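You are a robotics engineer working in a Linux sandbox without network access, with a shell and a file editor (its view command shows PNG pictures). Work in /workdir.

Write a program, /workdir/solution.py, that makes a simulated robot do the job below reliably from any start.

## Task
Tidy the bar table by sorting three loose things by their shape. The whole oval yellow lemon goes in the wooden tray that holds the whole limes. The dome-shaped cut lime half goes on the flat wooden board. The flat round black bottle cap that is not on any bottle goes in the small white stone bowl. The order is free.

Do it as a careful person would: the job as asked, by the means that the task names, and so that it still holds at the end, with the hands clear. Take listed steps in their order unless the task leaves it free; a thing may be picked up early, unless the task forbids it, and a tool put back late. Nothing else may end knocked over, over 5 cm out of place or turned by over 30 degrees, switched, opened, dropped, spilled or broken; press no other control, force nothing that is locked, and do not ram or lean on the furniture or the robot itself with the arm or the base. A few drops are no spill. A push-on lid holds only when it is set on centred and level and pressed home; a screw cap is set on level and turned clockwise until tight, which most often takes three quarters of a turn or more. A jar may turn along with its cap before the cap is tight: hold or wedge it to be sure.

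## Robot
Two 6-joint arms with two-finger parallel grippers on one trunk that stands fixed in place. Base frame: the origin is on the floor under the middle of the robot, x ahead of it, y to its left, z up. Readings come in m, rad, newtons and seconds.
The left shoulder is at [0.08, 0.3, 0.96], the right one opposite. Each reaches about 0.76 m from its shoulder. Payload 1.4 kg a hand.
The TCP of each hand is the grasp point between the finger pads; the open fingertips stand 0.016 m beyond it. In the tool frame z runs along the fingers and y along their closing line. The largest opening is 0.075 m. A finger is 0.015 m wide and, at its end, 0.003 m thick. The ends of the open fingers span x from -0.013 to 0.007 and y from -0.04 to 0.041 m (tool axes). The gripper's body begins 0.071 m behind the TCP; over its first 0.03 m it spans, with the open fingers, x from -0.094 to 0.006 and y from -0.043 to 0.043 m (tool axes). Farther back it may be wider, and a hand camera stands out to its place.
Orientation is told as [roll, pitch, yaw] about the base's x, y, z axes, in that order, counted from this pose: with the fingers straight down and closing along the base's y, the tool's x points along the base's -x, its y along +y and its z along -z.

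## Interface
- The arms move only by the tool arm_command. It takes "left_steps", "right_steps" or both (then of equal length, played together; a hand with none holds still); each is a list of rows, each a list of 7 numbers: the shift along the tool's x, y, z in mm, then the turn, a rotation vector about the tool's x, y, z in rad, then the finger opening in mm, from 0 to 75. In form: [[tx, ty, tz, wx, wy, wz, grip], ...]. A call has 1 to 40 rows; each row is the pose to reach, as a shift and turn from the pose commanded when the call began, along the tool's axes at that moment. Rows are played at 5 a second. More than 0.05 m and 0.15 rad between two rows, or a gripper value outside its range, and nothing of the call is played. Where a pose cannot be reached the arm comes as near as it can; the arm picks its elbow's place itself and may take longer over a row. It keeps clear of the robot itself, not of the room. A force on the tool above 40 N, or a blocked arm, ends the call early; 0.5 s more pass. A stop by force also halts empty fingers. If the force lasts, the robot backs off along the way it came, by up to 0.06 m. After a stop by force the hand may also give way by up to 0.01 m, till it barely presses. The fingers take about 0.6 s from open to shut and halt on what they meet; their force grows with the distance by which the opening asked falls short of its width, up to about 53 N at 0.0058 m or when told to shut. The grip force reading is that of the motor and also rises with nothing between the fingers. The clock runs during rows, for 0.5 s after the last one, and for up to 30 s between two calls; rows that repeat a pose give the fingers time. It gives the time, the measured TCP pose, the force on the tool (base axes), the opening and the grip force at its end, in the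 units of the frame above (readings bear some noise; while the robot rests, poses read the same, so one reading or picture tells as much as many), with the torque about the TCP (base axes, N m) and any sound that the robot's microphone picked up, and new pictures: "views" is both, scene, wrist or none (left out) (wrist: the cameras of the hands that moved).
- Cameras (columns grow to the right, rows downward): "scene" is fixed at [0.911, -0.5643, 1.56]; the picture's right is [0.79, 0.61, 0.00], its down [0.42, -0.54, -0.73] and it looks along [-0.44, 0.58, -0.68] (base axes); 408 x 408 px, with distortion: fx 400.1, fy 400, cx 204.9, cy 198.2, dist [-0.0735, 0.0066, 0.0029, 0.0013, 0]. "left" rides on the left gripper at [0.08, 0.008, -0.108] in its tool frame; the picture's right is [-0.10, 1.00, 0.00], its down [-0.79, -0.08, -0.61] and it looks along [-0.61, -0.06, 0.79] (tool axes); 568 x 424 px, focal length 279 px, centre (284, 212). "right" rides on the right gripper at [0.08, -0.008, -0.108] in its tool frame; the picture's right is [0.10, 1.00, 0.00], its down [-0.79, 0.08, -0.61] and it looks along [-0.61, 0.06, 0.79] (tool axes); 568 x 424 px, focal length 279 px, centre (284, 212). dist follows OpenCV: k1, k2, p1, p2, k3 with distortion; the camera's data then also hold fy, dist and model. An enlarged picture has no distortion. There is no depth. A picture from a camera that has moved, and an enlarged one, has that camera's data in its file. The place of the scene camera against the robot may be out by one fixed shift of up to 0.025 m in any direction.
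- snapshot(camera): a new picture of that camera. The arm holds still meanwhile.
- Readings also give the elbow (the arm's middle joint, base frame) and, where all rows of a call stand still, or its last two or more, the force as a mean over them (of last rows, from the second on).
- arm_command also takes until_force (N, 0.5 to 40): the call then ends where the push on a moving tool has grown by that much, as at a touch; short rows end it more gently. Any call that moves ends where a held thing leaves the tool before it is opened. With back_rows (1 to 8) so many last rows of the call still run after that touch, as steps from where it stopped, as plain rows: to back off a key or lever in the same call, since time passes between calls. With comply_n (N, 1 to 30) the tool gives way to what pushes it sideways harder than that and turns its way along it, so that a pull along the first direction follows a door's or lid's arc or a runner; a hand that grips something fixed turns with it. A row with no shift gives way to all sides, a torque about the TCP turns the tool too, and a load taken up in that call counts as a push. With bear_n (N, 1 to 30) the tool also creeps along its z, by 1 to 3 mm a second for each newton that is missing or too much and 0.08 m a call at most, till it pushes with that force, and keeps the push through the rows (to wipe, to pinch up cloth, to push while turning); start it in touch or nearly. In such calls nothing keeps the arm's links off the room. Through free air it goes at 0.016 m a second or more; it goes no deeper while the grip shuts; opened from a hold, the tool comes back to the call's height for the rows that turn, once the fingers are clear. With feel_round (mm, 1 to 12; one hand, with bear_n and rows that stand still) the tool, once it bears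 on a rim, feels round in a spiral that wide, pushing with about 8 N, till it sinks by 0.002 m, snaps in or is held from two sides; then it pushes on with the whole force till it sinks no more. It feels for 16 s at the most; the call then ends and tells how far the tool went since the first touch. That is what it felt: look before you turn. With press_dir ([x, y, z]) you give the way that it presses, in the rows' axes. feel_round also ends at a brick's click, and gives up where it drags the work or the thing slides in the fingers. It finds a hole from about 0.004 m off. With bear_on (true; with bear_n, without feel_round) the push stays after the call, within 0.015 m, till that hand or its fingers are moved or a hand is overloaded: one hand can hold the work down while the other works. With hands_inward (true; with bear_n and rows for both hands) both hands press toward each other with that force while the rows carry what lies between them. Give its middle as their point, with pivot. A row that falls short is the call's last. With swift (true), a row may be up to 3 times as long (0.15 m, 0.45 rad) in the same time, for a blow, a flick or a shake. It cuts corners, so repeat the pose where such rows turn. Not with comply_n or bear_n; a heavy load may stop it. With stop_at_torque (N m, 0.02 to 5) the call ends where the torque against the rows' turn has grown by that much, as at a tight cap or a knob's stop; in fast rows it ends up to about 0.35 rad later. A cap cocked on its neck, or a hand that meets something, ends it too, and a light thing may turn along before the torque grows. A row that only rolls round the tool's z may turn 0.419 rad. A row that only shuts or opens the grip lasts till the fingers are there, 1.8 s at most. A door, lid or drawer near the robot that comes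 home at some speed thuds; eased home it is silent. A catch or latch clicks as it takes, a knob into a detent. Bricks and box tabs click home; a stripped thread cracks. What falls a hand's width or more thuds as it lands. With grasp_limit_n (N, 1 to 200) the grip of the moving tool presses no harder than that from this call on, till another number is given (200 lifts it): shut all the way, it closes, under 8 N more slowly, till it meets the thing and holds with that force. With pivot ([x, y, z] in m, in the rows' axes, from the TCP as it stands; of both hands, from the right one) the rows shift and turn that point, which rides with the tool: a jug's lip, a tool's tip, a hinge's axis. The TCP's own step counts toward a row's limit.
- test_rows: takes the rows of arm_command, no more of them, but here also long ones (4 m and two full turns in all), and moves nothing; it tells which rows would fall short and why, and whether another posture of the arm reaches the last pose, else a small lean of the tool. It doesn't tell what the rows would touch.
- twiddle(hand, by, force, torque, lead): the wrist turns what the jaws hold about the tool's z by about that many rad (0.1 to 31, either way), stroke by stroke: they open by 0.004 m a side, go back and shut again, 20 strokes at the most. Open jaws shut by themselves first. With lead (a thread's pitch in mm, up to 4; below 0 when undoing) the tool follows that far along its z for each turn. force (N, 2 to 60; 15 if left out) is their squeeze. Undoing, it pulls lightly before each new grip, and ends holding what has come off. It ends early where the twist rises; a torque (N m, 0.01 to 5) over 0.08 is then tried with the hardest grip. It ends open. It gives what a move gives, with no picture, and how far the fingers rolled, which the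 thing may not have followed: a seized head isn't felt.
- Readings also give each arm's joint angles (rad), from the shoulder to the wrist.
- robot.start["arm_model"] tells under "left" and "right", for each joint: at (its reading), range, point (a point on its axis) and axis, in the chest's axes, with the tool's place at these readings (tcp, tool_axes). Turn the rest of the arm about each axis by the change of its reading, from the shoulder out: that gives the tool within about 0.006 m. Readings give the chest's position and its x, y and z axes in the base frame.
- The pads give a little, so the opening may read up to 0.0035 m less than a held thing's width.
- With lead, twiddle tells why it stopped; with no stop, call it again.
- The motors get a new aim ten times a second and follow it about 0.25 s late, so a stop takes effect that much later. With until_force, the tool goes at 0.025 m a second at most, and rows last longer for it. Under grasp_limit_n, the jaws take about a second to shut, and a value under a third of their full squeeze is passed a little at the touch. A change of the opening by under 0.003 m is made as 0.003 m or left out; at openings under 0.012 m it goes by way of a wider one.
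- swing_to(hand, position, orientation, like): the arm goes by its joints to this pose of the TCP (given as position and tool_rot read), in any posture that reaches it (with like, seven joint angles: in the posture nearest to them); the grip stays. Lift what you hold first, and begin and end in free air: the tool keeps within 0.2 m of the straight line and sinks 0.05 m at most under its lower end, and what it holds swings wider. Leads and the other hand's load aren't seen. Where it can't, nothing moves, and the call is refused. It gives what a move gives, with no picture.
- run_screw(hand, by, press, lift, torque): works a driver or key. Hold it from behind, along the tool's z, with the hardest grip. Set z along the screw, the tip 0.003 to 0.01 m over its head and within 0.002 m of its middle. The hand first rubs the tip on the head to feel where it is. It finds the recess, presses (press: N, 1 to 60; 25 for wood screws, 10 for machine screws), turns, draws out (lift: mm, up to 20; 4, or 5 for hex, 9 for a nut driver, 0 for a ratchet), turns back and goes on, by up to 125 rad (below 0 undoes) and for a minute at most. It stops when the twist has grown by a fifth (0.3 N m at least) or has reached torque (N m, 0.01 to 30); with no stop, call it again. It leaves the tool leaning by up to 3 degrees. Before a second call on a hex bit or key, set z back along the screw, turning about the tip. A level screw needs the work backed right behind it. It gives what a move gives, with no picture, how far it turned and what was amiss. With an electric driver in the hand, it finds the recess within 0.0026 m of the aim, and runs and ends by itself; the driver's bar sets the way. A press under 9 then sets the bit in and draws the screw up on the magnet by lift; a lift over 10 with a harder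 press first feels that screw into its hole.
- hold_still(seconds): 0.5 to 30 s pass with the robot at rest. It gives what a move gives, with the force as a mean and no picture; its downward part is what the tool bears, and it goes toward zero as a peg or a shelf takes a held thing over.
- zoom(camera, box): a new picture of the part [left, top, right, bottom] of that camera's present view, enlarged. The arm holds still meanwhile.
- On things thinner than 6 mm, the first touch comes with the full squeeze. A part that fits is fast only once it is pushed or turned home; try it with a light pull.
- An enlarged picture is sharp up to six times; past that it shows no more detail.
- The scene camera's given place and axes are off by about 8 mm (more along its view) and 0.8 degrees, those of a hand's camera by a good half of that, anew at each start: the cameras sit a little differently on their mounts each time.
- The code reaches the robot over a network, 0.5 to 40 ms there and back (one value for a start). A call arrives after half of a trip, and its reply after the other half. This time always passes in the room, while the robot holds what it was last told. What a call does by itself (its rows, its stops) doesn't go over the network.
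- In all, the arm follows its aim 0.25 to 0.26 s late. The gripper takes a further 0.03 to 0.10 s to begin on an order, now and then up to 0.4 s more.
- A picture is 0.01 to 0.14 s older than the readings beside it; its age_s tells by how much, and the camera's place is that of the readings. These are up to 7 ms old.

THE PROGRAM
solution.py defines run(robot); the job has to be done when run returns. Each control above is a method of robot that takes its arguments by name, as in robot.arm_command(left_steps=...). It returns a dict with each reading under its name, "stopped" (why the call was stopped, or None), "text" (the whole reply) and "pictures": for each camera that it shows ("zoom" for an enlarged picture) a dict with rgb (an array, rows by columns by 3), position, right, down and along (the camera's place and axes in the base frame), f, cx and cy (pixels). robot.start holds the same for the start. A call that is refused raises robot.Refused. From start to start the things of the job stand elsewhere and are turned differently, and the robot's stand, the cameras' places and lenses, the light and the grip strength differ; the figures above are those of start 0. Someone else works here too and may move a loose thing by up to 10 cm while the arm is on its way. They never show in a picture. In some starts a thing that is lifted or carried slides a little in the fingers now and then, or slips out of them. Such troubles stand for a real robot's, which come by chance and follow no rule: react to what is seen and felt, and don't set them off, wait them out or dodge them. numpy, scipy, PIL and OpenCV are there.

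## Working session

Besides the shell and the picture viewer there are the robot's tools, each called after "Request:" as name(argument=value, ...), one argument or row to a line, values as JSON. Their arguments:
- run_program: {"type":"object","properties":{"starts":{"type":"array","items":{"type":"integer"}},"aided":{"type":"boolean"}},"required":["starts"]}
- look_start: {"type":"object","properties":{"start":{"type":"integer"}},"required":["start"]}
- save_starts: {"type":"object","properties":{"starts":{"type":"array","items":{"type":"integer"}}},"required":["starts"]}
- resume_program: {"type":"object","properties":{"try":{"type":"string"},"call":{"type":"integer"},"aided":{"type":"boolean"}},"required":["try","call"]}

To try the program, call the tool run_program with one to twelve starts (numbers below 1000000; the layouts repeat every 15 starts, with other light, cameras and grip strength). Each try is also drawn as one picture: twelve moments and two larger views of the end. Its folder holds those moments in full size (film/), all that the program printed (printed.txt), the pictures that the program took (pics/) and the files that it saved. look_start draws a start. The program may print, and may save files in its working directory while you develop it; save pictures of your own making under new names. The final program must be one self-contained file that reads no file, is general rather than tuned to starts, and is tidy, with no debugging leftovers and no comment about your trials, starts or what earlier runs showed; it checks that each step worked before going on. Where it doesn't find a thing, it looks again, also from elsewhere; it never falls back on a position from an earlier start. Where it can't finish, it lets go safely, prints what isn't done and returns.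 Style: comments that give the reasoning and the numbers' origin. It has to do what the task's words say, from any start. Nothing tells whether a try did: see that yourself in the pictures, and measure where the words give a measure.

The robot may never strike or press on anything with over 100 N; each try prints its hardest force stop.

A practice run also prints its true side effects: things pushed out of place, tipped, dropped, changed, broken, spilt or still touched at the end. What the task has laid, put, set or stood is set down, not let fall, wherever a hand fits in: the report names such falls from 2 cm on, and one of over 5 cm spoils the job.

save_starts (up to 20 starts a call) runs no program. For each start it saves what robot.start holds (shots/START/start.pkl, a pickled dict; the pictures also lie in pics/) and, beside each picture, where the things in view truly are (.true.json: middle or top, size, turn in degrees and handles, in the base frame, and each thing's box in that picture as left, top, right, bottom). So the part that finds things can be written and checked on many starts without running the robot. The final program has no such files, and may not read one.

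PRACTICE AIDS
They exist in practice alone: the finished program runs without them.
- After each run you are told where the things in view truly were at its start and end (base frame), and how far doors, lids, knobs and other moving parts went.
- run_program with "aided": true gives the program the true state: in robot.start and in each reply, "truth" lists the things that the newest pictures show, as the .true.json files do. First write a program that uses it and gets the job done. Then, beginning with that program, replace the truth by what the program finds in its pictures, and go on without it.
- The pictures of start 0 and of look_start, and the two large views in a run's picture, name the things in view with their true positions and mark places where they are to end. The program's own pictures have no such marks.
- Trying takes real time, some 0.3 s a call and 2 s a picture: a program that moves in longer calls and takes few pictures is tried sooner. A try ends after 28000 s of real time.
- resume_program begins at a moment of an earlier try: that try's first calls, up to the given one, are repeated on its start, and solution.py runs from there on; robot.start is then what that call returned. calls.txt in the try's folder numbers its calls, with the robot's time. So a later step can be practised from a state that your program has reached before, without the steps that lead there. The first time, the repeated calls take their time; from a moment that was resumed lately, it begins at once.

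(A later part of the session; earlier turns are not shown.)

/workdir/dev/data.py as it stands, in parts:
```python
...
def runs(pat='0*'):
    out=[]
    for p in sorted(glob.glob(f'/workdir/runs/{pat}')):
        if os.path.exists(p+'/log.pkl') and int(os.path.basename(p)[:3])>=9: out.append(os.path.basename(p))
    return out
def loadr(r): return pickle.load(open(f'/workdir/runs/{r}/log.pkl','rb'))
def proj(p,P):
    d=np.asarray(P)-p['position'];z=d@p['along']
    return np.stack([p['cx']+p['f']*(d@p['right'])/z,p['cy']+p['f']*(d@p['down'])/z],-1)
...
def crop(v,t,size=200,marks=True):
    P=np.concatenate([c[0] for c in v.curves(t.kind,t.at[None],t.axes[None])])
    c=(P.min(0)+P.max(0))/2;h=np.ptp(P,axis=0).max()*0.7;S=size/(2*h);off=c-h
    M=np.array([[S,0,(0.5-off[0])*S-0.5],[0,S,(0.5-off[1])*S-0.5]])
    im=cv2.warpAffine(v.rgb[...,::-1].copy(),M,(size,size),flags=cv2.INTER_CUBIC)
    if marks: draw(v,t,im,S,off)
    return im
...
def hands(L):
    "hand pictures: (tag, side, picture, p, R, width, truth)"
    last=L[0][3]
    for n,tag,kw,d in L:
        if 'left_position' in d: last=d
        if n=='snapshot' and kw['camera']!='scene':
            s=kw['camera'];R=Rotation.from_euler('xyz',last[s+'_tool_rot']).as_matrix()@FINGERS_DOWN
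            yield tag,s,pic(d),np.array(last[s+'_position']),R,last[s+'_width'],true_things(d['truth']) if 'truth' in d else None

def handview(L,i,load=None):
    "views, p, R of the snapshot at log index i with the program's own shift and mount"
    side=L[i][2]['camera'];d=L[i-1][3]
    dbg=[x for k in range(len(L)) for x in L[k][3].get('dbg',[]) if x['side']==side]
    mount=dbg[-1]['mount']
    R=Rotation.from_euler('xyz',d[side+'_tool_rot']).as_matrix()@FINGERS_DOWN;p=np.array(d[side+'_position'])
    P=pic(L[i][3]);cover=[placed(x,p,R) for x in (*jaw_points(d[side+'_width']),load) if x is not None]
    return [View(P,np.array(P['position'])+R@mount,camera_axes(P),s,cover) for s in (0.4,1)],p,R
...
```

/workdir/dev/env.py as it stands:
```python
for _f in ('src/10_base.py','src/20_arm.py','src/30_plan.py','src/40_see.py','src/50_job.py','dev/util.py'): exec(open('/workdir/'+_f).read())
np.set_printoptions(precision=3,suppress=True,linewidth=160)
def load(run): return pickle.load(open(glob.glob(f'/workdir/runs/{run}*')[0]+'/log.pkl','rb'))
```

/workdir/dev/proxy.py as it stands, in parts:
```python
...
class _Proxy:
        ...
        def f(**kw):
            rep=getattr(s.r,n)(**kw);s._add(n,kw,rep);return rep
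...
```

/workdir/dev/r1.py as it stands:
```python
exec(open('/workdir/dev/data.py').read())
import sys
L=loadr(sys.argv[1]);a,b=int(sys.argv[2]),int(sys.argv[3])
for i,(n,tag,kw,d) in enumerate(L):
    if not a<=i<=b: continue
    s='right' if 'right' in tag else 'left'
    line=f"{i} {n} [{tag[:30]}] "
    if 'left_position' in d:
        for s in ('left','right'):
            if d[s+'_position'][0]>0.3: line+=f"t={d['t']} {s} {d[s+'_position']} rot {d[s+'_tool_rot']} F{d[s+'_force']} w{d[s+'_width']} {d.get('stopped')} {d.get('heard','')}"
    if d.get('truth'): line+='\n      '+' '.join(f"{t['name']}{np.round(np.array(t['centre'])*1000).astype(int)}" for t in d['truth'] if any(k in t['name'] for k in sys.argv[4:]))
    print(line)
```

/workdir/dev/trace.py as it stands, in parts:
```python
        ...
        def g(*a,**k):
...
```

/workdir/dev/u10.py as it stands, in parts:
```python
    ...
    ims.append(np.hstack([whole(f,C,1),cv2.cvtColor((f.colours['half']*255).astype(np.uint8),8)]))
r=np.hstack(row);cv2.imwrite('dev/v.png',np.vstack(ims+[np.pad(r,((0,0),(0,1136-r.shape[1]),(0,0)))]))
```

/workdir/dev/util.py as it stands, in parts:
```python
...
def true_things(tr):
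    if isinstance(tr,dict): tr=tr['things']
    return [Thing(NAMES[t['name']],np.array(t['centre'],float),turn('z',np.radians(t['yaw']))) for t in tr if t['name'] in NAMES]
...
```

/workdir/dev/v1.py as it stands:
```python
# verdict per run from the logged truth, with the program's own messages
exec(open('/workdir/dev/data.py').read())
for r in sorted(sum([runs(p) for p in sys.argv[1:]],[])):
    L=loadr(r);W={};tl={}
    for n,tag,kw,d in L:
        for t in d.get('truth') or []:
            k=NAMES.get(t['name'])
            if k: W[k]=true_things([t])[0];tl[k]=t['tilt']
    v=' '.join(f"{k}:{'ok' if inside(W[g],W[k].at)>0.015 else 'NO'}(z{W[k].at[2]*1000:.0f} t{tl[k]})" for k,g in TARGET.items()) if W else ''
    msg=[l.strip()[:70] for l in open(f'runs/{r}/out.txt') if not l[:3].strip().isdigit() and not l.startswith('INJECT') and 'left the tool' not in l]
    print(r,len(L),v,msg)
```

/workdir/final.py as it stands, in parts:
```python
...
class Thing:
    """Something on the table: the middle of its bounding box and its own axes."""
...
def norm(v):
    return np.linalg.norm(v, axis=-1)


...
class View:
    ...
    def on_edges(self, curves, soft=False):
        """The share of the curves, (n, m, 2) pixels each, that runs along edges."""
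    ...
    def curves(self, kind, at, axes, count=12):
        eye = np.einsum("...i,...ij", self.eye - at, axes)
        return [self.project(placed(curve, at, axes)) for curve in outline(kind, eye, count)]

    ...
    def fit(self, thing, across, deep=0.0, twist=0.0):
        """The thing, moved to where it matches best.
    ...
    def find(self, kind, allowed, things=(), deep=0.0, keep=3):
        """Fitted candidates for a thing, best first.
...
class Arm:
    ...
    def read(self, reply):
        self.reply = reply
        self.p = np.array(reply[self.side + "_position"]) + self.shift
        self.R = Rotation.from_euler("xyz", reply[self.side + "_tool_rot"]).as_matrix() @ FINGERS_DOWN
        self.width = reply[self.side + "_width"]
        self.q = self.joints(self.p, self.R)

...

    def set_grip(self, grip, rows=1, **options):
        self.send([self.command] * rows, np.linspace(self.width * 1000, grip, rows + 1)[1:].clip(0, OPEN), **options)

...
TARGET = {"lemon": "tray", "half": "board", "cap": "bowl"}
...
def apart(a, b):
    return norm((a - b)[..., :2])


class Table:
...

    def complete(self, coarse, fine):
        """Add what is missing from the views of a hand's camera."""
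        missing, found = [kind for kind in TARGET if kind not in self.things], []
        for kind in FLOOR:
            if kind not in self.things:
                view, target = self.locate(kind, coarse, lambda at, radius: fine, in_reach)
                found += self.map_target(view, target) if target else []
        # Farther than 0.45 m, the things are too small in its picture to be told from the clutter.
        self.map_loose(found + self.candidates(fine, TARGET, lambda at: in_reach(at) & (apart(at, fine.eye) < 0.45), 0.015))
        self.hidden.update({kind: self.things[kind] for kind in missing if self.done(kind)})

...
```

Request:
run_program(
  starts=[54,55,57,58,59,60,61,62],
  aided=true,
)

```text
start 54: the program ran to its end; ended at 290 s after 165 calls; force stops 0; side effects: none; picture: runs/022_start54/film.png
truly, at the start (base frame, m): lemon middle [0.493, -0.021, 0.928], turned 157.0 degrees; wooden fruit tray middle [0.7, -0.18, 0.917], turned 0.0 degrees; lime half middle [0.498, 0.09, 0.913], turned 11.0 degrees; wooden board middle [0.717, 0.26, 0.911], turned -180.0 degrees; whiskey cap middle [0.59, 0.005, 0.907], turned -70.0 degrees; white mortar middle [0.755, -0.002, 0.925], turned -179.0 degrees; lime middle [0.629, -0.213, 0.929], turned -82.0 degrees; lime middle [0.631, -0.138, 0.929], turned -92.0 degrees; lime middle [0.699, -0.215, 0.929], turned -82.0 degrees; lime middle [0.701, -0.14, 0.929], turned -92.0 degrees; tongs middle [0.795, -0.415, 0.915], turned -86.0 degrees
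truly, at the end (base frame, m): lemon middle [0.775, -0.192, 0.932], turned -125.0 degrees; wooden fruit tray middle [0.7, -0.18, 0.917], turned 0.0 degrees; lime half middle [0.649, 0.186, 0.935], turned 27.0 degrees; wooden board middle [0.717, 0.26, 0.911], turned -179.0 degrees; whiskey cap middle [0.736, 0.008, 0.919], turned -86.0 degrees; white mortar middle [0.754, -0.003, 0.925], turned -179.0 degrees

start 55: the program ran to its end; ended at 451 s after 243 calls; force stops 0; side effects: none; picture: runs/022_start55/film.png
truly, at the start (base frame, m): lemon middle [0.414, -0.262, 0.928], turned -131.0 degrees; wooden fruit tray middle [0.642, -0.261, 0.917], turned 1.0 degrees; lime half middle [0.383, -0.1, 0.913], turned -42.0 degrees; wooden board middle [0.537, 0.17, 0.911], turned 9.0 degrees; whiskey cap middle [0.49, -0.095, 0.907], turned -70.0 degrees; white mortar middle [0.629, -0.068, 0.925], turned -158.0 degrees; lime middle [0.571, -0.294, 0.929], turned -81.0 degrees; lime middle [0.573, -0.219, 0.929], turned -91.0 degrees; lime middle [0.641, -0.296, 0.929], turned -81.0 degrees; lime middle [0.643, -0.221, 0.929], turned -91.0 degrees; tongs middle [0.695, -0.515, 0.915], turned -86.0 degrees
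truly, at the end (base frame, m): lemon middle [0.677, -0.259, 0.939], turned -180.0 degrees; wooden fruit tray middle [0.642, -0.261, 0.917], turned 1.0 degrees; lime half middle [0.474, 0.006, 0.915], turned -21.0 degrees; wooden board middle [0.537, 0.17, 0.911], turned 9.0 degrees; whiskey cap middle [0.614, -0.062, 0.919], turned -72.0 degrees; white mortar middle [0.629, -0.068, 0.925], turned -158.0 degrees

start 57: the program ran to its end; ended at 370 s after 210 calls; force stops 0; side effects: none; picture: runs/022_start57/film.png
truly, at the start (base frame, m): lemon middle [0.418, -0.273, 0.928], turned -93.0 degrees; wooden fruit tray middle [0.6, -0.28, 0.917], turned 0.0 degrees; lime half middle [0.397, -0.071, 0.913], turned -162.0 degrees; wooden board middle [0.578, 0.103, 0.911], turned -174.0 degrees; whiskey cap middle [0.49, -0.095, 0.907], turned -70.0 degrees; white mortar middle [0.755, -0.105, 0.925], turned 14.0 degrees; lime middle [0.529, -0.313, 0.929], turned -82.0 degrees; lime middle [0.531, -0.238, 0.929], turned -92.0 degrees; lime middle [0.599, -0.315, 0.929], turned -82.0 degrees; lime middle [0.601, -0.24, 0.929], turned -92.0 degrees; tongs middle [0.695, -0.515, 0.915], turned -86.0 degrees
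truly, at the end (base frame, m): lemon middle [0.684, -0.313, 0.943], turned -107.0 degrees; wooden fruit tray middle [0.6, -0.28, 0.917], turned 0.0 degrees; lime half middle [0.535, 0.091, 0.935], turned -173.0 degrees; wooden board middle [0.578, 0.103, 0.911], turned -174.0 degrees; whiskey cap middle [0.684, -0.079, 0.907], turned -88.0 degrees; white mortar middle [0.797, -0.18, 0.925], turned 13.0 degrees

start 58: the program ran to its end; ended at 406 s after 220 calls; force stops 0; side effects: none; picture: runs/022_start58/film.png
truly, at the start (base frame, m): lemon middle [0.409, -0.2, 0.928], turned 70.0 degrees; wooden fruit tray middle [0.6, -0.18, 0.917], turned 0.0 degrees; lime half middle [0.404, 0.152, 0.913], turned -168.0 degrees; wooden board middle [0.673, 0.223, 0.911], turned -6.0 degrees; whiskey cap middle [0.49, 0.005, 0.907], turned -70.0 degrees; white mortar middle [0.676, 0.003, 0.925], turned -120.0 degrees; lime middle [0.529, -0.213, 0.929], turned -82.0 degrees; lime middle [0.531, -0.138, 0.929], turned -92.0 degrees; lime middle [0.599, -0.215, 0.929], turned -82.0 degrees; lime middle [0.601, -0.14, 0.929], turned -92.0 degrees; tongs middle [0.695, -0.415, 0.915], turned -86.0 degrees
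truly, at the end (base frame, m):

start 59: the program ran to its end; ended at 317 s after 188 calls; force stops 0; side effects: lime was pushed out of place; lime was pushed out of place; lime was pushed out of place; picture: runs/022_start59/film.png
truly, at the start (base frame, m): lemon middle [0.469, -0.106, 0.928], turned -74.0 degrees; wooden fruit tray middle [0.65, -0.13, 0.917], turned 0.0 degrees; lime half middle [0.455, 0.093, 0.913], turned 116.0 degrees; wooden board middle [0.601, 0.321, 0.911], turned -172.0 degrees; whiskey cap middle [0.54, 0.055, 0.907], turned -70.0 degrees; white mortar middle [0.729, 0.051, 0.925], turned 24.0 degrees; lime middle [0.579, -0.163, 0.929], turned -82.0 degrees; lime middle [0.581, -0.088, 0.929], turned -92.0 degrees; lime middle [0.649, -0.165, 0.929], turned -82.0 degrees; lime middle [0.651, -0.09, 0.929], turned -92.0 degrees; tongs middle [0.745, -0.365, 0.915], turned -86.0 degrees
truly, at the end (base frame, m): lemon middle [0.74, -0.143, 0.941], turned -95.0 degrees; wooden fruit tray middle [0.676, -0.133, 0.917], turned -1.0 degrees; lime half middle [0.562, 0.26, 0.935], turned 137.0 degrees; wooden board middle [0.601, 0.321, 0.911], turned -172.0 degrees; whiskey cap middle [0.727, 0.061, 0.919], turned 134.0 degrees; white mortar middle [0.729, 0.052, 0.925], turned 25.0 degrees

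start 60: the program ran to its end; ended at 449 s after 238 calls; force stops 0; side effects: none; picture: runs/022_start60/film.png
truly, at the start (base frame, m): lemon middle [0.508, -0.197, 0.928], turned 44.0 degrees; wooden fruit tray middle [0.7, -0.18, 0.917], turned 0.0 degrees; lime half middle [0.505, -0.003, 0.913], turned 86.0 degrees; wooden board middle [0.672, 0.275, 0.911], turned 101.0 degrees; whiskey cap middle [0.59, 0.005, 0.907], turned -70.0 degrees; white mortar middle [0.72, 0.0, 0.925], turned -90.0 degrees; lime middle [0.629, -0.213, 0.929], turned -82.0 degrees; lime middle [0.631, -0.138, 0.929], turned -92.0 degrees; lime middle [0.699, -0.215, 0.929], turned -82.0 degrees; lime middle [0.701, -0.14, 0.929], turned -92.0 degrees; tongs middle [0.795, -0.415, 0.915], turned -86.0 degrees
truly, at the end (base frame, m): lemon middle [0.746, -0.133, 0.933], turned -54.0 degrees; wooden fruit tray middle [0.7, -0.18, 0.917], turned 0.0 degrees; lime half middle [0.534, -0.006, 0.915], turned 82.0 degrees; wooden board middle [0.672, 0.275, 0.911], turned 101.0 degrees; whiskey cap middle [0.638, -0.003, 0.907], turned -112.0 degrees; white mortar middle [0.72, 0.0, 0.925], turned -90.0 degrees

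start 61: the program ran to its end; ended at 436 s after 254 calls; force stops 0; side effects: none; picture: runs/022_start61/film.png
truly, at the start (base frame, m): lemon middle [0.457, -0.045, 0.928], turned 139.0 degrees; wooden fruit tray middle [0.65, -0.13, 0.917], turned 0.0 degrees; lime half middle [0.441, 0.18, 0.913], turned 30.0 degrees; wooden board middle [0.639, 0.313, 0.911], turned 96.0 degrees; whiskey cap middle [0.54, 0.055, 0.907], turned -70.0 degrees; white mortar middle [0.67, 0.05, 0.925], turned -90.0 degrees; lime middle [0.579, -0.163, 0.929], turned -82.0 degrees; lime middle [0.581, -0.088, 0.929], turned -92.0 degrees; lime middle [0.649, -0.165, 0.929], turned -82.0 degrees; lime middle [0.651, -0.09, 0.929], turned -92.0 degrees; tongs middle [0.745, -0.365, 0.915], turned -86.0 degrees
truly, at the end (base frame, m): lemon middle [0.677, -0.039, 0.96], turned 166.0 degrees; wooden fruit tray middle [0.65, -0.13, 0.917], turned 0.0 degrees; lime half middle [0.605, 0.352, 0.935], turned 10.0 degrees; wooden board middle [0.639, 0.313, 0.911], turned 96.0 degrees; whiskey cap middle [0.676, 0.042, 0.919], turned -67.0 degrees; white mortar middle [0.669, 0.05, 0.925], turned -89.0 degrees

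start 62: the program ran to its end; ended at 322 s after 204 calls; force stops 0; side effects: none; picture: runs/022_start62/film.png
truly, at the start (base frame, m): lemon middle [0.496, -0.067, 0.928], turned 3.0 degrees; wooden fruit tray middle [0.574, -0.225, 0.917], turned -165.0 degrees; lime half middle [0.494, 0.131, 0.913], turned -44.0 degrees; wooden board middle [0.71, 0.2, 0.911], turned 0.0 degrees; whiskey cap middle [0.59, 0.005, 0.907], turned -70.0 degrees; white mortar middle [0.735, 0.011, 0.925], turned -164.0 degrees; lime middle [0.583, -0.264, 0.929], turned 103.0 degrees; lime middle [0.566, -0.191, 0.929], turned 113.0 degrees; lime middle [0.651, -0.248, 0.929], turned 103.0 degrees; lime middle [0.634, -0.175, 0.929], turned 113.0 degrees
truly, at the end (base frame, m): lemon middle [0.504, -0.24, 0.934], turned 0.0 degrees; wooden fruit tray middle [0.574, -0.225, 0.917], turned -165.0 degrees; lime half middle [0.644, 0.208, 0.935], turned -43.0 degrees; wooden board middle [0.71, 0.2, 0.911], turned 0.0 degrees; whiskey cap middle [0.727, 0.007, 0.919], turned -143.0 degrees; white mortar middle [0.734, 0.011, 0.925], turned -165.0 degrees
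```

```bash
cd /workdir; python dev/v1.py '022*'; cat > dev/v2.py <<'EOF'
# a run's trace in short, with the truth at each survey
exec(open('/workdir/dev/data.py').read())
import re
r=sys.argv[1];L=loadr(r);a,b=(int(sys.argv[2]),int(sys.argv[3])) if len(sys.argv)>2 else (0,999);skip=sys.argv[4].split(',') if len(sys.argv)>4 else ['set_grip','confirm','sync','locate']
i=0
for l in open(f'runs/{r}/out.txt'):
    if l[:3].strip().isdigit(): i=int(l[:3])
    if not a<=i<=b or any(f' {s} ' in l for s in skip): continue
    l=re.sub(r' (lime|bowl|tray|board)\[[^\]]*\]@[\d.]+|\[bowl\[[^\]]*\]@[\d.]+','',l) if ' survey ' in l or ' complete ' in l else l
    l=re.sub(r' +',' ',l.strip()).replace('[ ','[');print(l[:150])
    if ' survey ' in l:
        d=[d for n,t,k,d in L[:i] if n=='snapshot' and k['camera']=='scene'][-1]
        print('     true',*[f"{NAMES[t['name']]}{np.round(np.array(t['centre'])*1000).astype(int).tolist()}t{t['tilt']}".replace(' ','') for t in d['truth'] if NAMES.get(t['name']) in TARGET])
EOF
python dev/v2.py 022_start55 40 140
```

```text
022_start54 166 lemon:ok(z932 t156) half:ok(z935 t0) cap:ok(z919 t0) ['All three things are sorted.']
022_start55 244 lemon:ok(z939 t38) half:NO(z915 t35) cap:ok(z919 t0) ["half: the hand's camera doesn't see it", 'half: lost from sight on the approach', "half: the hand's camera doesn't see it", "half: the hand's camera doesn't see it", "lemon: the hand's camera doesn't see it", "lemon: the hand's camera doesn't see it", 'lemon: not found', 'lemon: not found', 'Not done: lemon, half']
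022_start57 211 lemon:ok(z943 t62) half:ok(z935 t0) cap:NO(z907 t0) ['lemon: no grasp where it lies now', "lemon: the hand's camera doesn't see it", 'All three things are sorted.']
022_start58 221 lemon:NO(z962 t98) half:NO(z915 t35) cap:ok(z929 t162) ["half: the hand's camera doesn't see it", "half: the hand's camera doesn't see it", "half: the hand's camera doesn't see it", "half: the hand's camera doesn't see it", 'Not done: half']
022_start59 189 lemon:ok(z941 t64) half:ok(z935 t0) cap:ok(z919 t180) ['All three things are sorted.']
022_start60 239 lemon:ok(z933 t68) half:NO(z915 t35) cap:NO(z907 t180) ["cap: the hand's camera doesn't see it", 'half: lost from sight on the approach', "cap: the hand's camera doesn't see it", "half: the hand's camera doesn't see it", "half: the hand's camera doesn't see it", "half: the hand's camera doesn't see it", "cap: the hand's camera doesn't see it", 'cap: lost from sight on the approach', 'Not done: half, cap']
022_start61 255 lemon:NO(z960 t152) half:ok(z935 t0) cap:ok(z919 t0) ['lemon: neither arm can take it there', 'lemon: neither arm can take it there', 'lemon: not found', 'lemon: not found', 'Not done: lemon']
022_start62 205 lemon:ok(z934 t30) half:ok(z935 t0) cap:ok(z919 t180) ['All three things are sorted.']
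41 survey lift 0.012 changed 0.000 half[368 -114 913]@1.09 cap[475 -108 907]@0.81 lemon[660 -266 934]@0.69]
     true lemon[677,-259,939]t38 half[383,-100,913]t0 cap[490,-95,907]t0
41 plan_grasp left half 0.00 [367 -111 922] tilt 26
41 plan_release left 0.03 [470 150 945] thing [473 149 936] tilt 25 gap 1
41 plan_grasp left half 0.00 [367 -111 922] tilt 26
44 sight half[368 -127 930]@0.92 off [0 -13 17] up [-3. 2.] p [351 -90 976] shift [-10 -13 6]
45 plan_grasp left half 0.00 [366 -111 922] tilt 26
48 sight half[370 -115 912]@0.92 off [2 -1 -1] up [-3. 2.] p [349 -90 977] shift [-10 0 -11]
52 sight half[369 -112 912]@0.91 off [0 3 -1] up [-1. 3.] p [359 -100 943] shift [-12 1 -10]
55 sight half[369 -114 912]@0.92 off [0 0 -1] up [-2. 2.] p [367 -112 926] shift [-12 -1 -9]
58 sight half[368 -115 913]@0.91 off [-1 -1 0] up [-3. 2.] p [367 -113 925] shift [-12 -1 -8]
61 sight half[368 -114 913]@0.89 off [0 0 0] up [-2. 3.] p [366 -110 922] shift [-11 0 -8]
63 pick half[-1 0 10]@0.00 w 0.0533
64 track False board[517 156 911]@1.11
64 plan_release left 0.03 [506 166 945] thing [510 165 936] tilt 22 gap 1
INJECT slip half 12 [0.454 0.008 0.968]
half: left the tool
77 survey lift 0.012 changed 0.000 half[461 -8 913]@1.15 cap[475 -108 907]@0.82 lemon[658 -266 934]@0.69]
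     true lemon[677,-259,939]t38 half[474,6,915]t35 cap[490,-95,907]t0
77 plan_grasp right cap 0.02 [468 -111 919] tilt 40
77 plan_release right 0.05 [621 -75 931] thing [629 -71 920] tilt 46 gap 1
77 plan_grasp right cap 0.02 [468 -111 919] tilt 40
80 sight cap[479 -112 902]@0.96 off [4 -4 -5] up [2. 2.] p [434 -128 968] shift [-13 -14 2]
84 sight cap[476 -108 909]@0.98 off [1 0 2] up [2. 1.] p [450 -118 935] shift [-16 -10 8]
87 sight cap[477 -107 907]@0.84 off [1 1 0] up [2. 2.] p [467 -111 919] shift [-17 -9 6]
89 pick cap[3 0 15]@0.00 w 0.0372
90 track False bowl[613 -80 924]@0.97
90 plan_release right 0.04 [625 -75 933] thing [633 -72 920] tilt 47 gap 1
INJECT slip cap 19 [0.59 -0.079 0.992]
cap: left the tool
103 survey lift 0.012 changed 0.280 cap[613 -80 917]@0.00 half[461 -8 913]@1.15 lemon[661 -266 934]@0.69]
     true lemon[677,-259,939]t38 half[474,6,915]t35 cap[614,-62,919]t0
103 plan_grasp left half 0.04 [461 -10 921] tilt 26
103 plan_release left 0.04 [502 158 944] thing [504 158 936] tilt 51 gap 1
103 plan_grasp left half 0.04 [461 -10 921] tilt 26
106 sight half[466 -17 909]@0.71 off [5 -9 -4] up [13. -33.] p [457 15 976] shift [-11 -1 -9]
107 plan_grasp left half 0.03 [464 -11 920] tilt 23
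110 sight None off up p [453 11 959] shift [-15 10 -5]
half: the hand's camera doesn't see it
116 survey lift 0.012 changed 0.280 cap[613 -80 917]@0.00 half[462 -8 913]@1.00 lemon[658 -266 934]@0.69]
     true lemon[677,-259,939]t38 half[474,6,915]t35 cap[614,-62,919]t0
116 plan_grasp left half 0.04 [461 -10 921] tilt 27
116 plan_release left 0.04 [456 158 944] thing [458 158 936] tilt 54 gap 1
116 plan_grasp left half 0.04 [461 -10 921] tilt 27
119 sight half[463 1 917]@0.72 off [2 9 4] up [13. -38.] p [468 12 977] shift [-15 10 -5]
120 plan_grasp left half 0.12 [464 -11 919] tilt 24
123 sight half[461 -7 912]@0.68 off [-1 -1 -1] up [15. -35.] p [448 17 969] shift [-16 3 -8]
127 sight None off up p [458 1 942] shift [-14 5 -7]
half: lost from sight on the approach
134 survey lift 0.012 changed 0.281 cap[613 -81 917]@0.00 half[461 -8 913]@1.00 lemon[658 -266 934]@0.69]
     true lemon[677,-259,939]t38 half[474,6,915]t35 cap[614,-62,919]t0
134 plan_grasp left half 0.04 [461 -10 921] tilt 26
134 plan_release left 0.04 [504 159 944] thing [506 159 936] tilt 52 gap 1
134 plan_grasp left half 0.04 [461 -10 921] tilt 26
137 sight half[462 -6 913]@0.69 off [1 2 0] up [13. -35.] p [461 16 968] shift [-14 5 -7]
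138 plan_grasp left half 0.05 [464 -10 919] tilt 24
```

```bash
cd /workdir; cat > dev/u12.py <<'EOF'
# crops of the true thing in hand pictures: plain, best fit, colour map
exec(open('/workdir/dev/data.py').read())
ims=[]
for a in sys.argv[1:]:
    r,i,kind=a.split(':');i=int(i);r=[x for x in runs() if x.endswith('start'+r)][-1] if '_' not in r else r
    L=loadr(r)
    while not(L[i][0]=='snapshot' and L[i][2]['camera']!='scene'): i-=1
    (c,f),p,R=handview(L,i)
    T=[t for k in range(i+1) for t in true_things(L[k][3].get('truth') or []) if t.kind==kind][-1]
    twist=np.array({"lemon": [0, 0, 0.15], "half": [0.2, 0.2, 0], "cap": [0.1, 0.1, 0]}[kind])
    F=c.find(kind,lambda at:apart(at,T.at)<0.04,[Thing('tray',T.at,np.eye(3))] if T.at[2]>0.93 else [],0.015) or [T]
    B=max((f.fit(f.fit(x,0.005,0.02,twist),0.002,0.006,twist/3) for x in F),key=lambda t:t.score)
    C=f.curves(kind,B.at[None],B.axes[None],16)
    print(a,'coarse',round(F[0].score,2),'fine',round(B.score,2),np.round((B.at-T.at)*1000),'edges',[round(float(f.on_edges([x])[0]),2) for x in C],'steep',round(float((f.eye-B.at)@B.axes[:,2]/norm(f.eye-B.at)),2))
    import copy;g=copy.copy(f);g.rgb=np.repeat((f.colours[kind]*255).astype(np.uint8)[...,None],3,2)
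    ims.append(np.vstack([crop(f,B,190,False),crop(f,B,190),crop(g,B,190,False)]))
cv2.imwrite('dev/v.png',np.hstack(ims))
EOF
grep -an "sight None" runs/022_start58/out.txt runs/022_start60/out.txt runs/022_start57/out.txt | cut -c1-100; grep -a -A1 "sight None" runs/022_start60/out.txt | cut -c1-50 | paste - - -
```

```text
runs/022_start58/out.txt:66:103 sight None off  up  p [452 178 974] shift [17  2 -4]
runs/022_start58/out.txt:72:112 sight None off  up  p [452 177 974] shift [17  2 -4]
runs/022_start58/out.txt:104:183 sight None off  up  p [453 176 975] shift [15  1 -2]
runs/022_start58/out.txt:118:215 sight None off  up  p [452 177 974] shift [14  1 -2]
runs/022_start60/out.txt:47: 79 sight None off  up  p [526  14 965] shift [-16  13  -6]
runs/022_start60/out.txt:55: 92 sight None off  up  p [508  -5 937] shift [-20  15 -13]
runs/022_start60/out.txt:61:102 sight None off  up  p [524  15 964] shift [-20  15 -13]
runs/022_start60/out.txt:67:111 sight None off  up  p [497  12 970] shift [-20  15 -13]
runs/022_start60/out.txt:73:120 sight None off  up  p [499  10 970] shift [-20  15 -13]
runs/022_start60/out.txt:105:176 sight None off  up  p [491   7 970] shift [-18  12 -10]
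runs/022_start60/out.txt:117:200 sight None off  up  p [562   9 950] shift [-18  12 -13]
runs/022_start60/out.txt:134:232 sight None off  up  p [586   3 936] shift [-29  10 -11]
runs/022_start57/out.txt:78:121 sight None off  up  p [ 483 -328  978] shift [ 0 -3 -9]
 79 sight None off  up  p [526  14 965] shift [-16	cap: the hand's camera doesn't see it	--
 92 sight None off  up  p [508  -5 937] shift [-20	half: lost from sight on the approach	--
102 sight None off  up  p [524  15 964] shift [-20	cap: the hand's camera doesn't see it	--
111 sight None off  up  p [497  12 970] shift [-20	half: the hand's camera doesn't see it	--
120 sight None off  up  p [499  10 970] shift [-20	half: the hand's camera doesn't see it	--
176 sight None off  up  p [491   7 970] shift [-18	half: the hand's camera doesn't see it	--
200 sight None off  up  p [562   9 950] shift [-18	cap: the hand's camera doesn't see it	--
232 sight None off  up  p [586   3 936] shift [-29	cap: lost from sight on the approach	
```

```bash
cd /workdir; python dev/u12.py 55:110:half 58:103:half 60:111:half 60:79:cap 60:200:cap 57:121:lemon && echo ok
```

```text
55:110:half coarse 0.5 fine 0.47 [  7. -27.  -2.] edges [0.02, 0.82, 0.43] steep 0.68
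58:103:half coarse 0.46 fine 0.44 [  4. -20. -10.] edges [0.02, 0.93, 0.42] steep 0.72
60:111:half coarse 0.71 fine 0.61 [  3. -12.   8.] edges [0.99, 0.71, 0.99] steep 0.04
60:79:cap coarse 0.23 fine 0.28 [13. -5.  3.] edges [0.44, 0.19, 0.12, 0.39, 0.04] steep 0.44
60:200:cap coarse 0.41 fine 0.55 [ 42. -12.   3.] edges [0.95, 0.57, 0.26, 0.08, 0.0] steep 0.26
57:121:lemon coarse 0.64 fine 0.6 [-1. -6. -4.] edges [0.23, 0.6] steep 0.39
ok
```

View /workdir/dev/v.png

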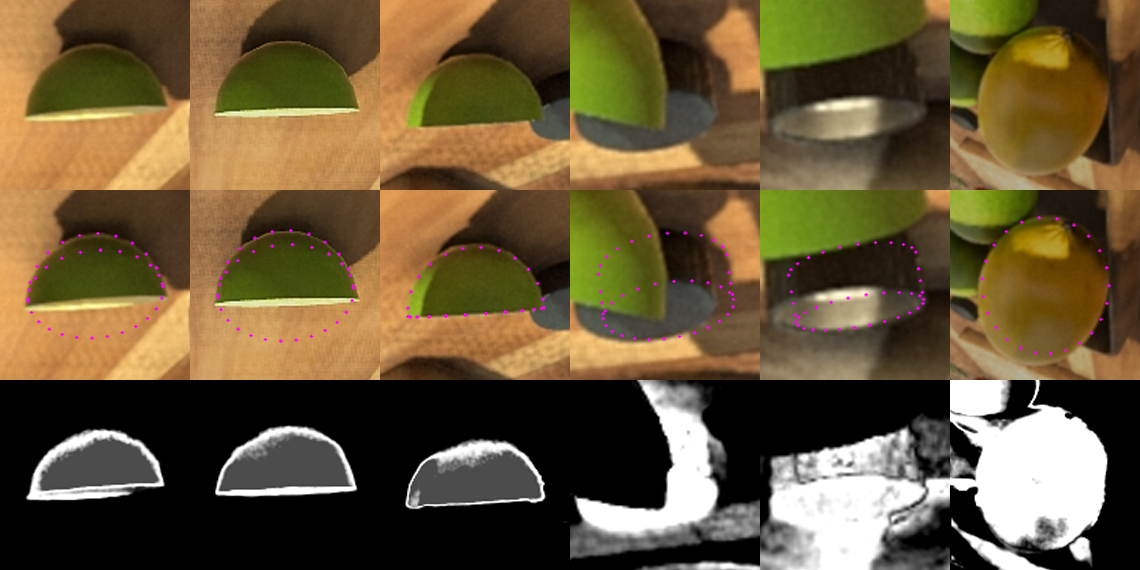

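```bash
cd /workdir; cat > dev/v3.py <<'EOF'
# every change of the true places in a run
exec(open('/workdir/dev/data.py').read())
L=loadr(sys.argv[1]);last={};thr=float(sys.argv[2])/1000
for i,(n,tag,kw,d) in enumerate(L):
    out=[]
    for t in d.get('truth') or []:
        k=NAMES.get(t['name'])
        if k not in sys.argv[3:]: continue
        c=np.array(t['centre'])
        if k=='lime':
            if not i: last.setdefault(k,[]).append(c);continue
            j=np.argmin([norm(c-x) for x in last[k]])
            if norm(c-last[k][j])>thr: out.append(f'lime{j}{np.round(c*1000).astype(int)}');last[k][j]=c
        elif k not in last or norm(c-last[k])>thr: out.append(f"{k}{np.round(c*1000).astype(int)}t{t['tilt']}");last[k]=c
    if out: print(i,tag[:22],*out)
EOF
python dev/v3.py 022_start59 6 lemon lime tray | head -20; python dev/v2.py 022_start59 28 45; echo; python dev/v3.py 022_start57 6 lemon bowl cap;  python dev/v2.py 022_start57 60 211 set_grip,sync,sight,confirm,plan_grasp | cut -c1-130
```

```text
0  lemon[ 469 -106  928]t0 tray[ 650 -130  917]t0
30 plan_release right lem lemon[ 489 -101  976]t9
31 set_grip right lemon[ 494 -102  929]t5
122 set_grip right lemon[502 -96 928]t8 lime3[645 -95 929]
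125 plan_release right lem lemon[ 726 -134  942]t50 tray[ 674 -134  917]t0 lime2[ 699 -189  929] lime3[716 -79 930] lime3[765 -96 928] lime0[ 602 -166  929]
126 plan_release right lem lime3[716 -79 930] lime3[765 -96 927]
127 track tray lime3[716 -79 930] lime3[765 -96 927]
128 track tray lime3[716 -79 930] lime3[765 -96 927]
129 plan_release right lem lemon[ 742 -148  956]t57 lime3[716 -79 930]
130 plan_release right lem lime3[765 -96 927] lime3[716 -79 930]
131 track tray lime3[765 -96 927] lime3[716 -79 930]
132 track tray lemon[ 743 -147  942]t56 lime3[766 -95 927] lime3[716 -79 930]
133 track tray lime3[766 -95 927] lime3[716 -79 930]
134 track tray lime3[767 -94 927] lime3[717 -78 930]
135 set_grip right lime3[767 -94 927] lime3[717 -78 930]
136 set_grip right lime3[767 -93 927]
147 complete  lime3[717 -78 930]
152 plan_grasp left cap[62 lime3[767 -93 927]
153 sight left cap[622  42 lime3[717 -78 930] lime3[767 -93 927]
154 sight left cap[622  42 lime3[717 -78 930] lime3[767 -93 927]
29 pick lemon[-4 0 5]@0.00 w 0.0546
30 track False tray[657 -143 917]@0.56
30 plan_release right 0.12 [727 -158 942] thing [732 -154 943] tilt 60 gap 0
INJECT slip lemon 3 [0.49 -0.119 0.983]
lemon: left the tool
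43 survey lift 0.008 changed 0.000 half[457 76 913]@1.01 lemon[498 -118 928]@0.89 cap[542 39 907]@0.81]
     true lemon[493,-100,928]t0 half[455,93,913]t0 cap[540,55,907]t0
43 plan_grasp left half 0.00 [454 78 922] tilt 26
43 plan_release left 0.03 [572 305 945] thing [576 305 936] tilt 25 gap 1
43 plan_grasp left half 0.00 [454 78 922] tilt 26

0  lemon[ 418 -273  928]t0 cap[490 -95 907]t0 bowl[ 755 -105  925]t0
28 plan_release right lem lemon[ 498 -273 1000]t24
29 set_grip right lemon[ 504 -278  962]t21
31 set_grip right lemon[ 513 -287  954]t36
90 plan_release right cap cap[669 -86 983]t19
91 set_grip right cap[684 -79 907]t0
97 set_grip right bowl[ 797 -180  925]t0
153 plan_release right lem lemon[ 681 -315 1016]t68
156 track tray lemon[ 687 -317  952]t64
158 track tray lemon[ 689 -317  958]t65
159 set_grip right lemon[ 684 -314  943]t64
60 pick half[3 0 11]@0.00 w 0.0536
61 track False board[580 96 911]@1.06
61 plan_release left 0.03 [520 106 947] thing [522 106 936] tilt 22 gap 1
INJECT slip half 12 [0.462 0.004 0.976]
half: left the tool
74 survey lift 0.017 changed 0.000 lemon[492 -288 934]@0.92 cap[491 -99 907]@0.87]
     true lemon[513,-287,954]t36 half[412,6,915]t35 cap[490,-95,907]t0
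74 plan_release right 0.37 [742 -120 951] thing [754 -117 944] tilt 65 gap 20
89 pick cap[2 0 14]@0.00 w 0.0372
90 track False bowl[757 -111 924]@0.99
90 plan_release right 0.37 [731 -112 954] thing [743 -110 946] tilt 64 gap 22
INJECT slip cap 17 [0.66 -0.094 0.993]
cap: left the tool
103 survey lift 0.017 changed 0.028 cap[799 -186 917]@0.00 lemon[492 -288 934]@0.92]
     true lemon[513,-287,954]t36 half[412,6,915]t35 cap[684,-79,907]t0
103 plan_release right 0.05 [655 -286 941] thing [661 -286 939] tilt 40 gap -0
lemon: no grasp where it lies now
113 survey lift 0.017 changed 0.029 cap[799 -186 917]@0.00 lemon[492 -288 934]@0.92]
     true lemon[513,-287,954]t36 half[412,6,915]t35 cap[684,-79,907]t0
113 plan_release right 0.06 [655 -286 941] thing [660 -287 939] tilt 41 gap 0
lemon: the hand's camera doesn't see it
127 survey lift 0.017 changed 0.028 cap[799 -186 917]@0.00 lemon[492 -288 934]@0.92]
     true lemon[513,-287,954]t36 half[412,6,915]t35 cap[684,-79,907]t0
127 plan_release right 0.06 [657 -286 941] thing [662 -287 939] tilt 41 gap 0
152 pick lemon[-1 0 6]@0.00 w 0.0547
153 track False tray[598 -285 917]@0.50
153 plan_release right 0.05 [662 -316 941] thing [668 -315 938] tilt 47 gap -0
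156 track False tray[598 -285 917]@0.50
168 survey lift 0.017 changed 0.028 cap[799 -186 917]@0.00 lemon[678 -313 934]@0.78]
     true lemon[684,-313,943]t62 half[412,6,915]t35 cap[684,-79,907]t0
171 complete cap[799 -186 917]@0.00 lemon[678 -313 934]@0.78]
174 complete cap[799 -186 917]@0.00 lemon[678 -313 934]@0.78 half[433 -16 913]@1.04]
176 plan_release left 0.22 [566 95 960] thing [563 91 948] tilt 31 gap 13
195 pick half[-9 0 9]@0.00 w 0.0513
196 track False board[580 96 911]@1.08
196 plan_release left 0.20 [541 98 953] thing [538 91 943] tilt 17 gap 8
199 track False board[580 96 911]@1.08
211 survey lift 0.017 changed 0.028 cap[799 -186 917]@0.00 half[537 86 935]@0.94 lemon[678 -313 934]@0.78]
     true lemon[684,-313,943]t62 half[535,91,935]t0 cap[684,-79,907]t0
All three things are sorted.
```

```bash
cd /workdir; python - <<'EOF'
exec(open('/workdir/dev/data.py').read())
ims=[]
for s in (55,57,58,59,61):
    L=loadr(f'022_start{s}');Z=[d for n,t,k,d in L if n=='zoom' and any(x['name']=='wooden fruit tray' for x in d.get('truth',[])) and t.startswith('survey')]
    T=[t for t in true_things(L[0][3]['truth']) if t.kind=='tray'][0]
    d=min(Z[::-1][:5],key=lambda d:norm(proj(pic(d),T.at)-204));ims.append(cv2.resize(pic(d)['rgb'][...,::-1],(300,300),interpolation=cv2.INTER_AREA))
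cv2.imwrite('dev/v.png',np.hstack(ims))
EOF
```

```text
(no output)
```

View /workdir/dev/v.png

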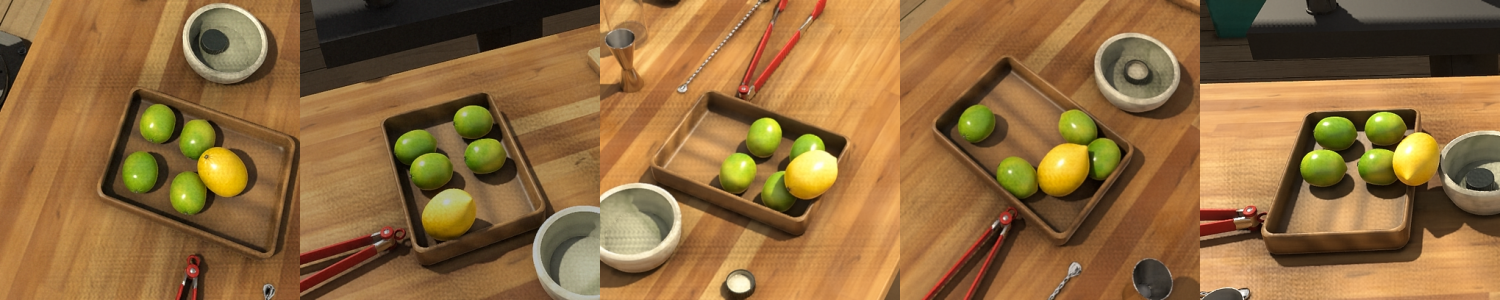

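```bash
cd /workdir; python dev/v2.py 022_start59 100 137 set_grip,confirm | cut -c1-170; grep -a survey runs/022_start59/out.txt | sed 's/.*\(tray[^@]*@....\).*cap[^@]*@.... /\1 /' | cut -c1-200; python dev/r1.py 022_start59 121 127 lemon tray | cut -c1-220
```

```text
102 survey lift 0.008 changed 0.000 half[561 243 935]@0.95 lemon[498 -118 928]@0.89]
     true lemon[493,-100,928]t0 half[562,260,935]t0 cap[651,58,907]t180
102 plan_grasp right lemon 0.41 [499 -121 933] tilt 13
102 plan_release right 0.11 [716 -168 944] thing [721 -164 944] tilt 58 gap 0
102 plan_grasp right lemon 0.41 [499 -121 933] tilt 13
106 sight lemon[503 -112 926]@0.88 off [5 6 -2] up [0. 0.] p [487 -120 996] shift [6 -24 -7]
110 sight lemon[498 -121 926]@0.85 off [0 -3 -2] up [0. 0.] p [493 -119 956] shift [0 -29 -5]
113 sight lemon[498 -120 928]@0.87 off [0 -2 0] up [0. 0.] p [495 -117 946] shift [0 -26 -2]
116 sight lemon[497 -118 927]@0.86 off [0 0 -1] up [0. 0.] p [496 -116 945] shift [0 -24 -2]
119 sight lemon[498 -118 928]@0.87 off [0 0 0] up [0. 0.] p [497 -116 946] shift [0 -24 -1]
122 sight lemon[498 -119 928]@0.86 off [0 -1 0] up [0. 0.] p [497 -116 945] shift [0 -24 -1]
124 pick lemon[-2 0 16]@0.00 w 0.0542
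125 track False tray[657 -143 917]@0.54
125 plan_release right 0.10 [717 -165 949] thing [730 -160 942] tilt 58 gap 1
129 locate tray[677 -146 917]@0.42
129 track True tray[677 -146 917]@0.42
129 plan_release right 0.11 [727 -169 949] thing [741 -164 943] tilt 61 gap 1
132 track False tray[677 -146 917]@0.42
tray[ 657 -143  917]@0.56 lime[ 583 -177  929]@1.00 lime[ 585 -104  929]@0.98 lime[ 654 -105  929]@0.98 lime[ 653 -180  929]@0.97]
tray[ 657 -143  917]@0.55 lime[ 583 -177  929]@1.00 lime[ 653 -180  929]@0.98 lime[ 654 -105  929]@0.98 lime[ 585 -104  929]@0.98]
tray[ 657 -143  917]@0.55 lime[ 583 -177  929]@1.00 lime[ 653 -180  929]@0.99 lime[ 654 -106  929]@0.98 lime[ 585 -104  929]@0.98]
102 survey lift 0.008 changed 0.000 [bowl[730  37 924]@0.97 tray[ 657 -143  917]@0.54 board[600 303 911]@1.11 half[561 243 935]@0.95 lemon[ 498 -118  928]@0.89 lime[ 583 -177  929]@1.00 lime[ 653 -180
144 survey lift 0.008 changed 0.000 [bowl[729  37 924]@0.97 tray[ 679 -146  917]@0.59 board[600 303 911]@1.11 half[561 243 935]@0.94 lemon[ 742 -154  934]@0.86 lime[ 608 -180  929]@0.99 lime[ 702 -201
tray[ 678 -146  917]@0.59 half[561 243 935]@0.95 lemon[ 742 -154  934]@0.86 lime[ 608 -180  929]@0.99 lime[ 702 -201  929]@0.84 lime[719 -92 929]@0.79 lime[ 769 -106  929]@0.69]
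121 snapshot [sight right lemon[ 498 -118  9] 
      lemon[ 493 -100  928] wooden fruit tray[ 651 -130  917]
122 arm_command [set_grip right] t=206.5 right [0.5025, -0.0925, 0.9462] rot [-0.22, 0.133, 1.962] F[1.2, 5.7, 10.9] w0.0542 None 
      lemon[502 -96 928] wooden fruit tray[ 653 -130  917]
123 hold_still [set_grip right] t=207.5 right [0.5025, -0.0926, 0.9461] rot [-0.22, 0.133, 1.962] F[-0.7, 5.0, 10.2] w0.0542 None 
      lemon[502 -96 928] wooden fruit tray[ 653 -130  917]
124 snapshot [track tray] 
      lemon[502 -96 928] wooden fruit tray[ 653 -130  917]
125 arm_command [plan_release right lemon[-2  0] t=216.5 right [0.7127, -0.143, 0.9612] rot [-0.756, -0.756, 1.194] F[-5.4, -0.5, 1.5] w0.0542 None 
      lemon[ 726 -134  942] wooden fruit tray[ 674 -134  917]
126 hold_still [plan_release right lemon[-2  0] t=217.5 right [0.7129, -0.143, 0.9611] rot [-0.757, -0.756, 1.194] F[-7.0, -0.6, 1.2] w0.0542 None 
      lemon[ 726 -135  942] wooden fruit tray[ 674 -134  917]
127 snapshot [track tray] 
      lemon[ 726 -135  942] wooden fruit tray[ 674 -134  917]
```

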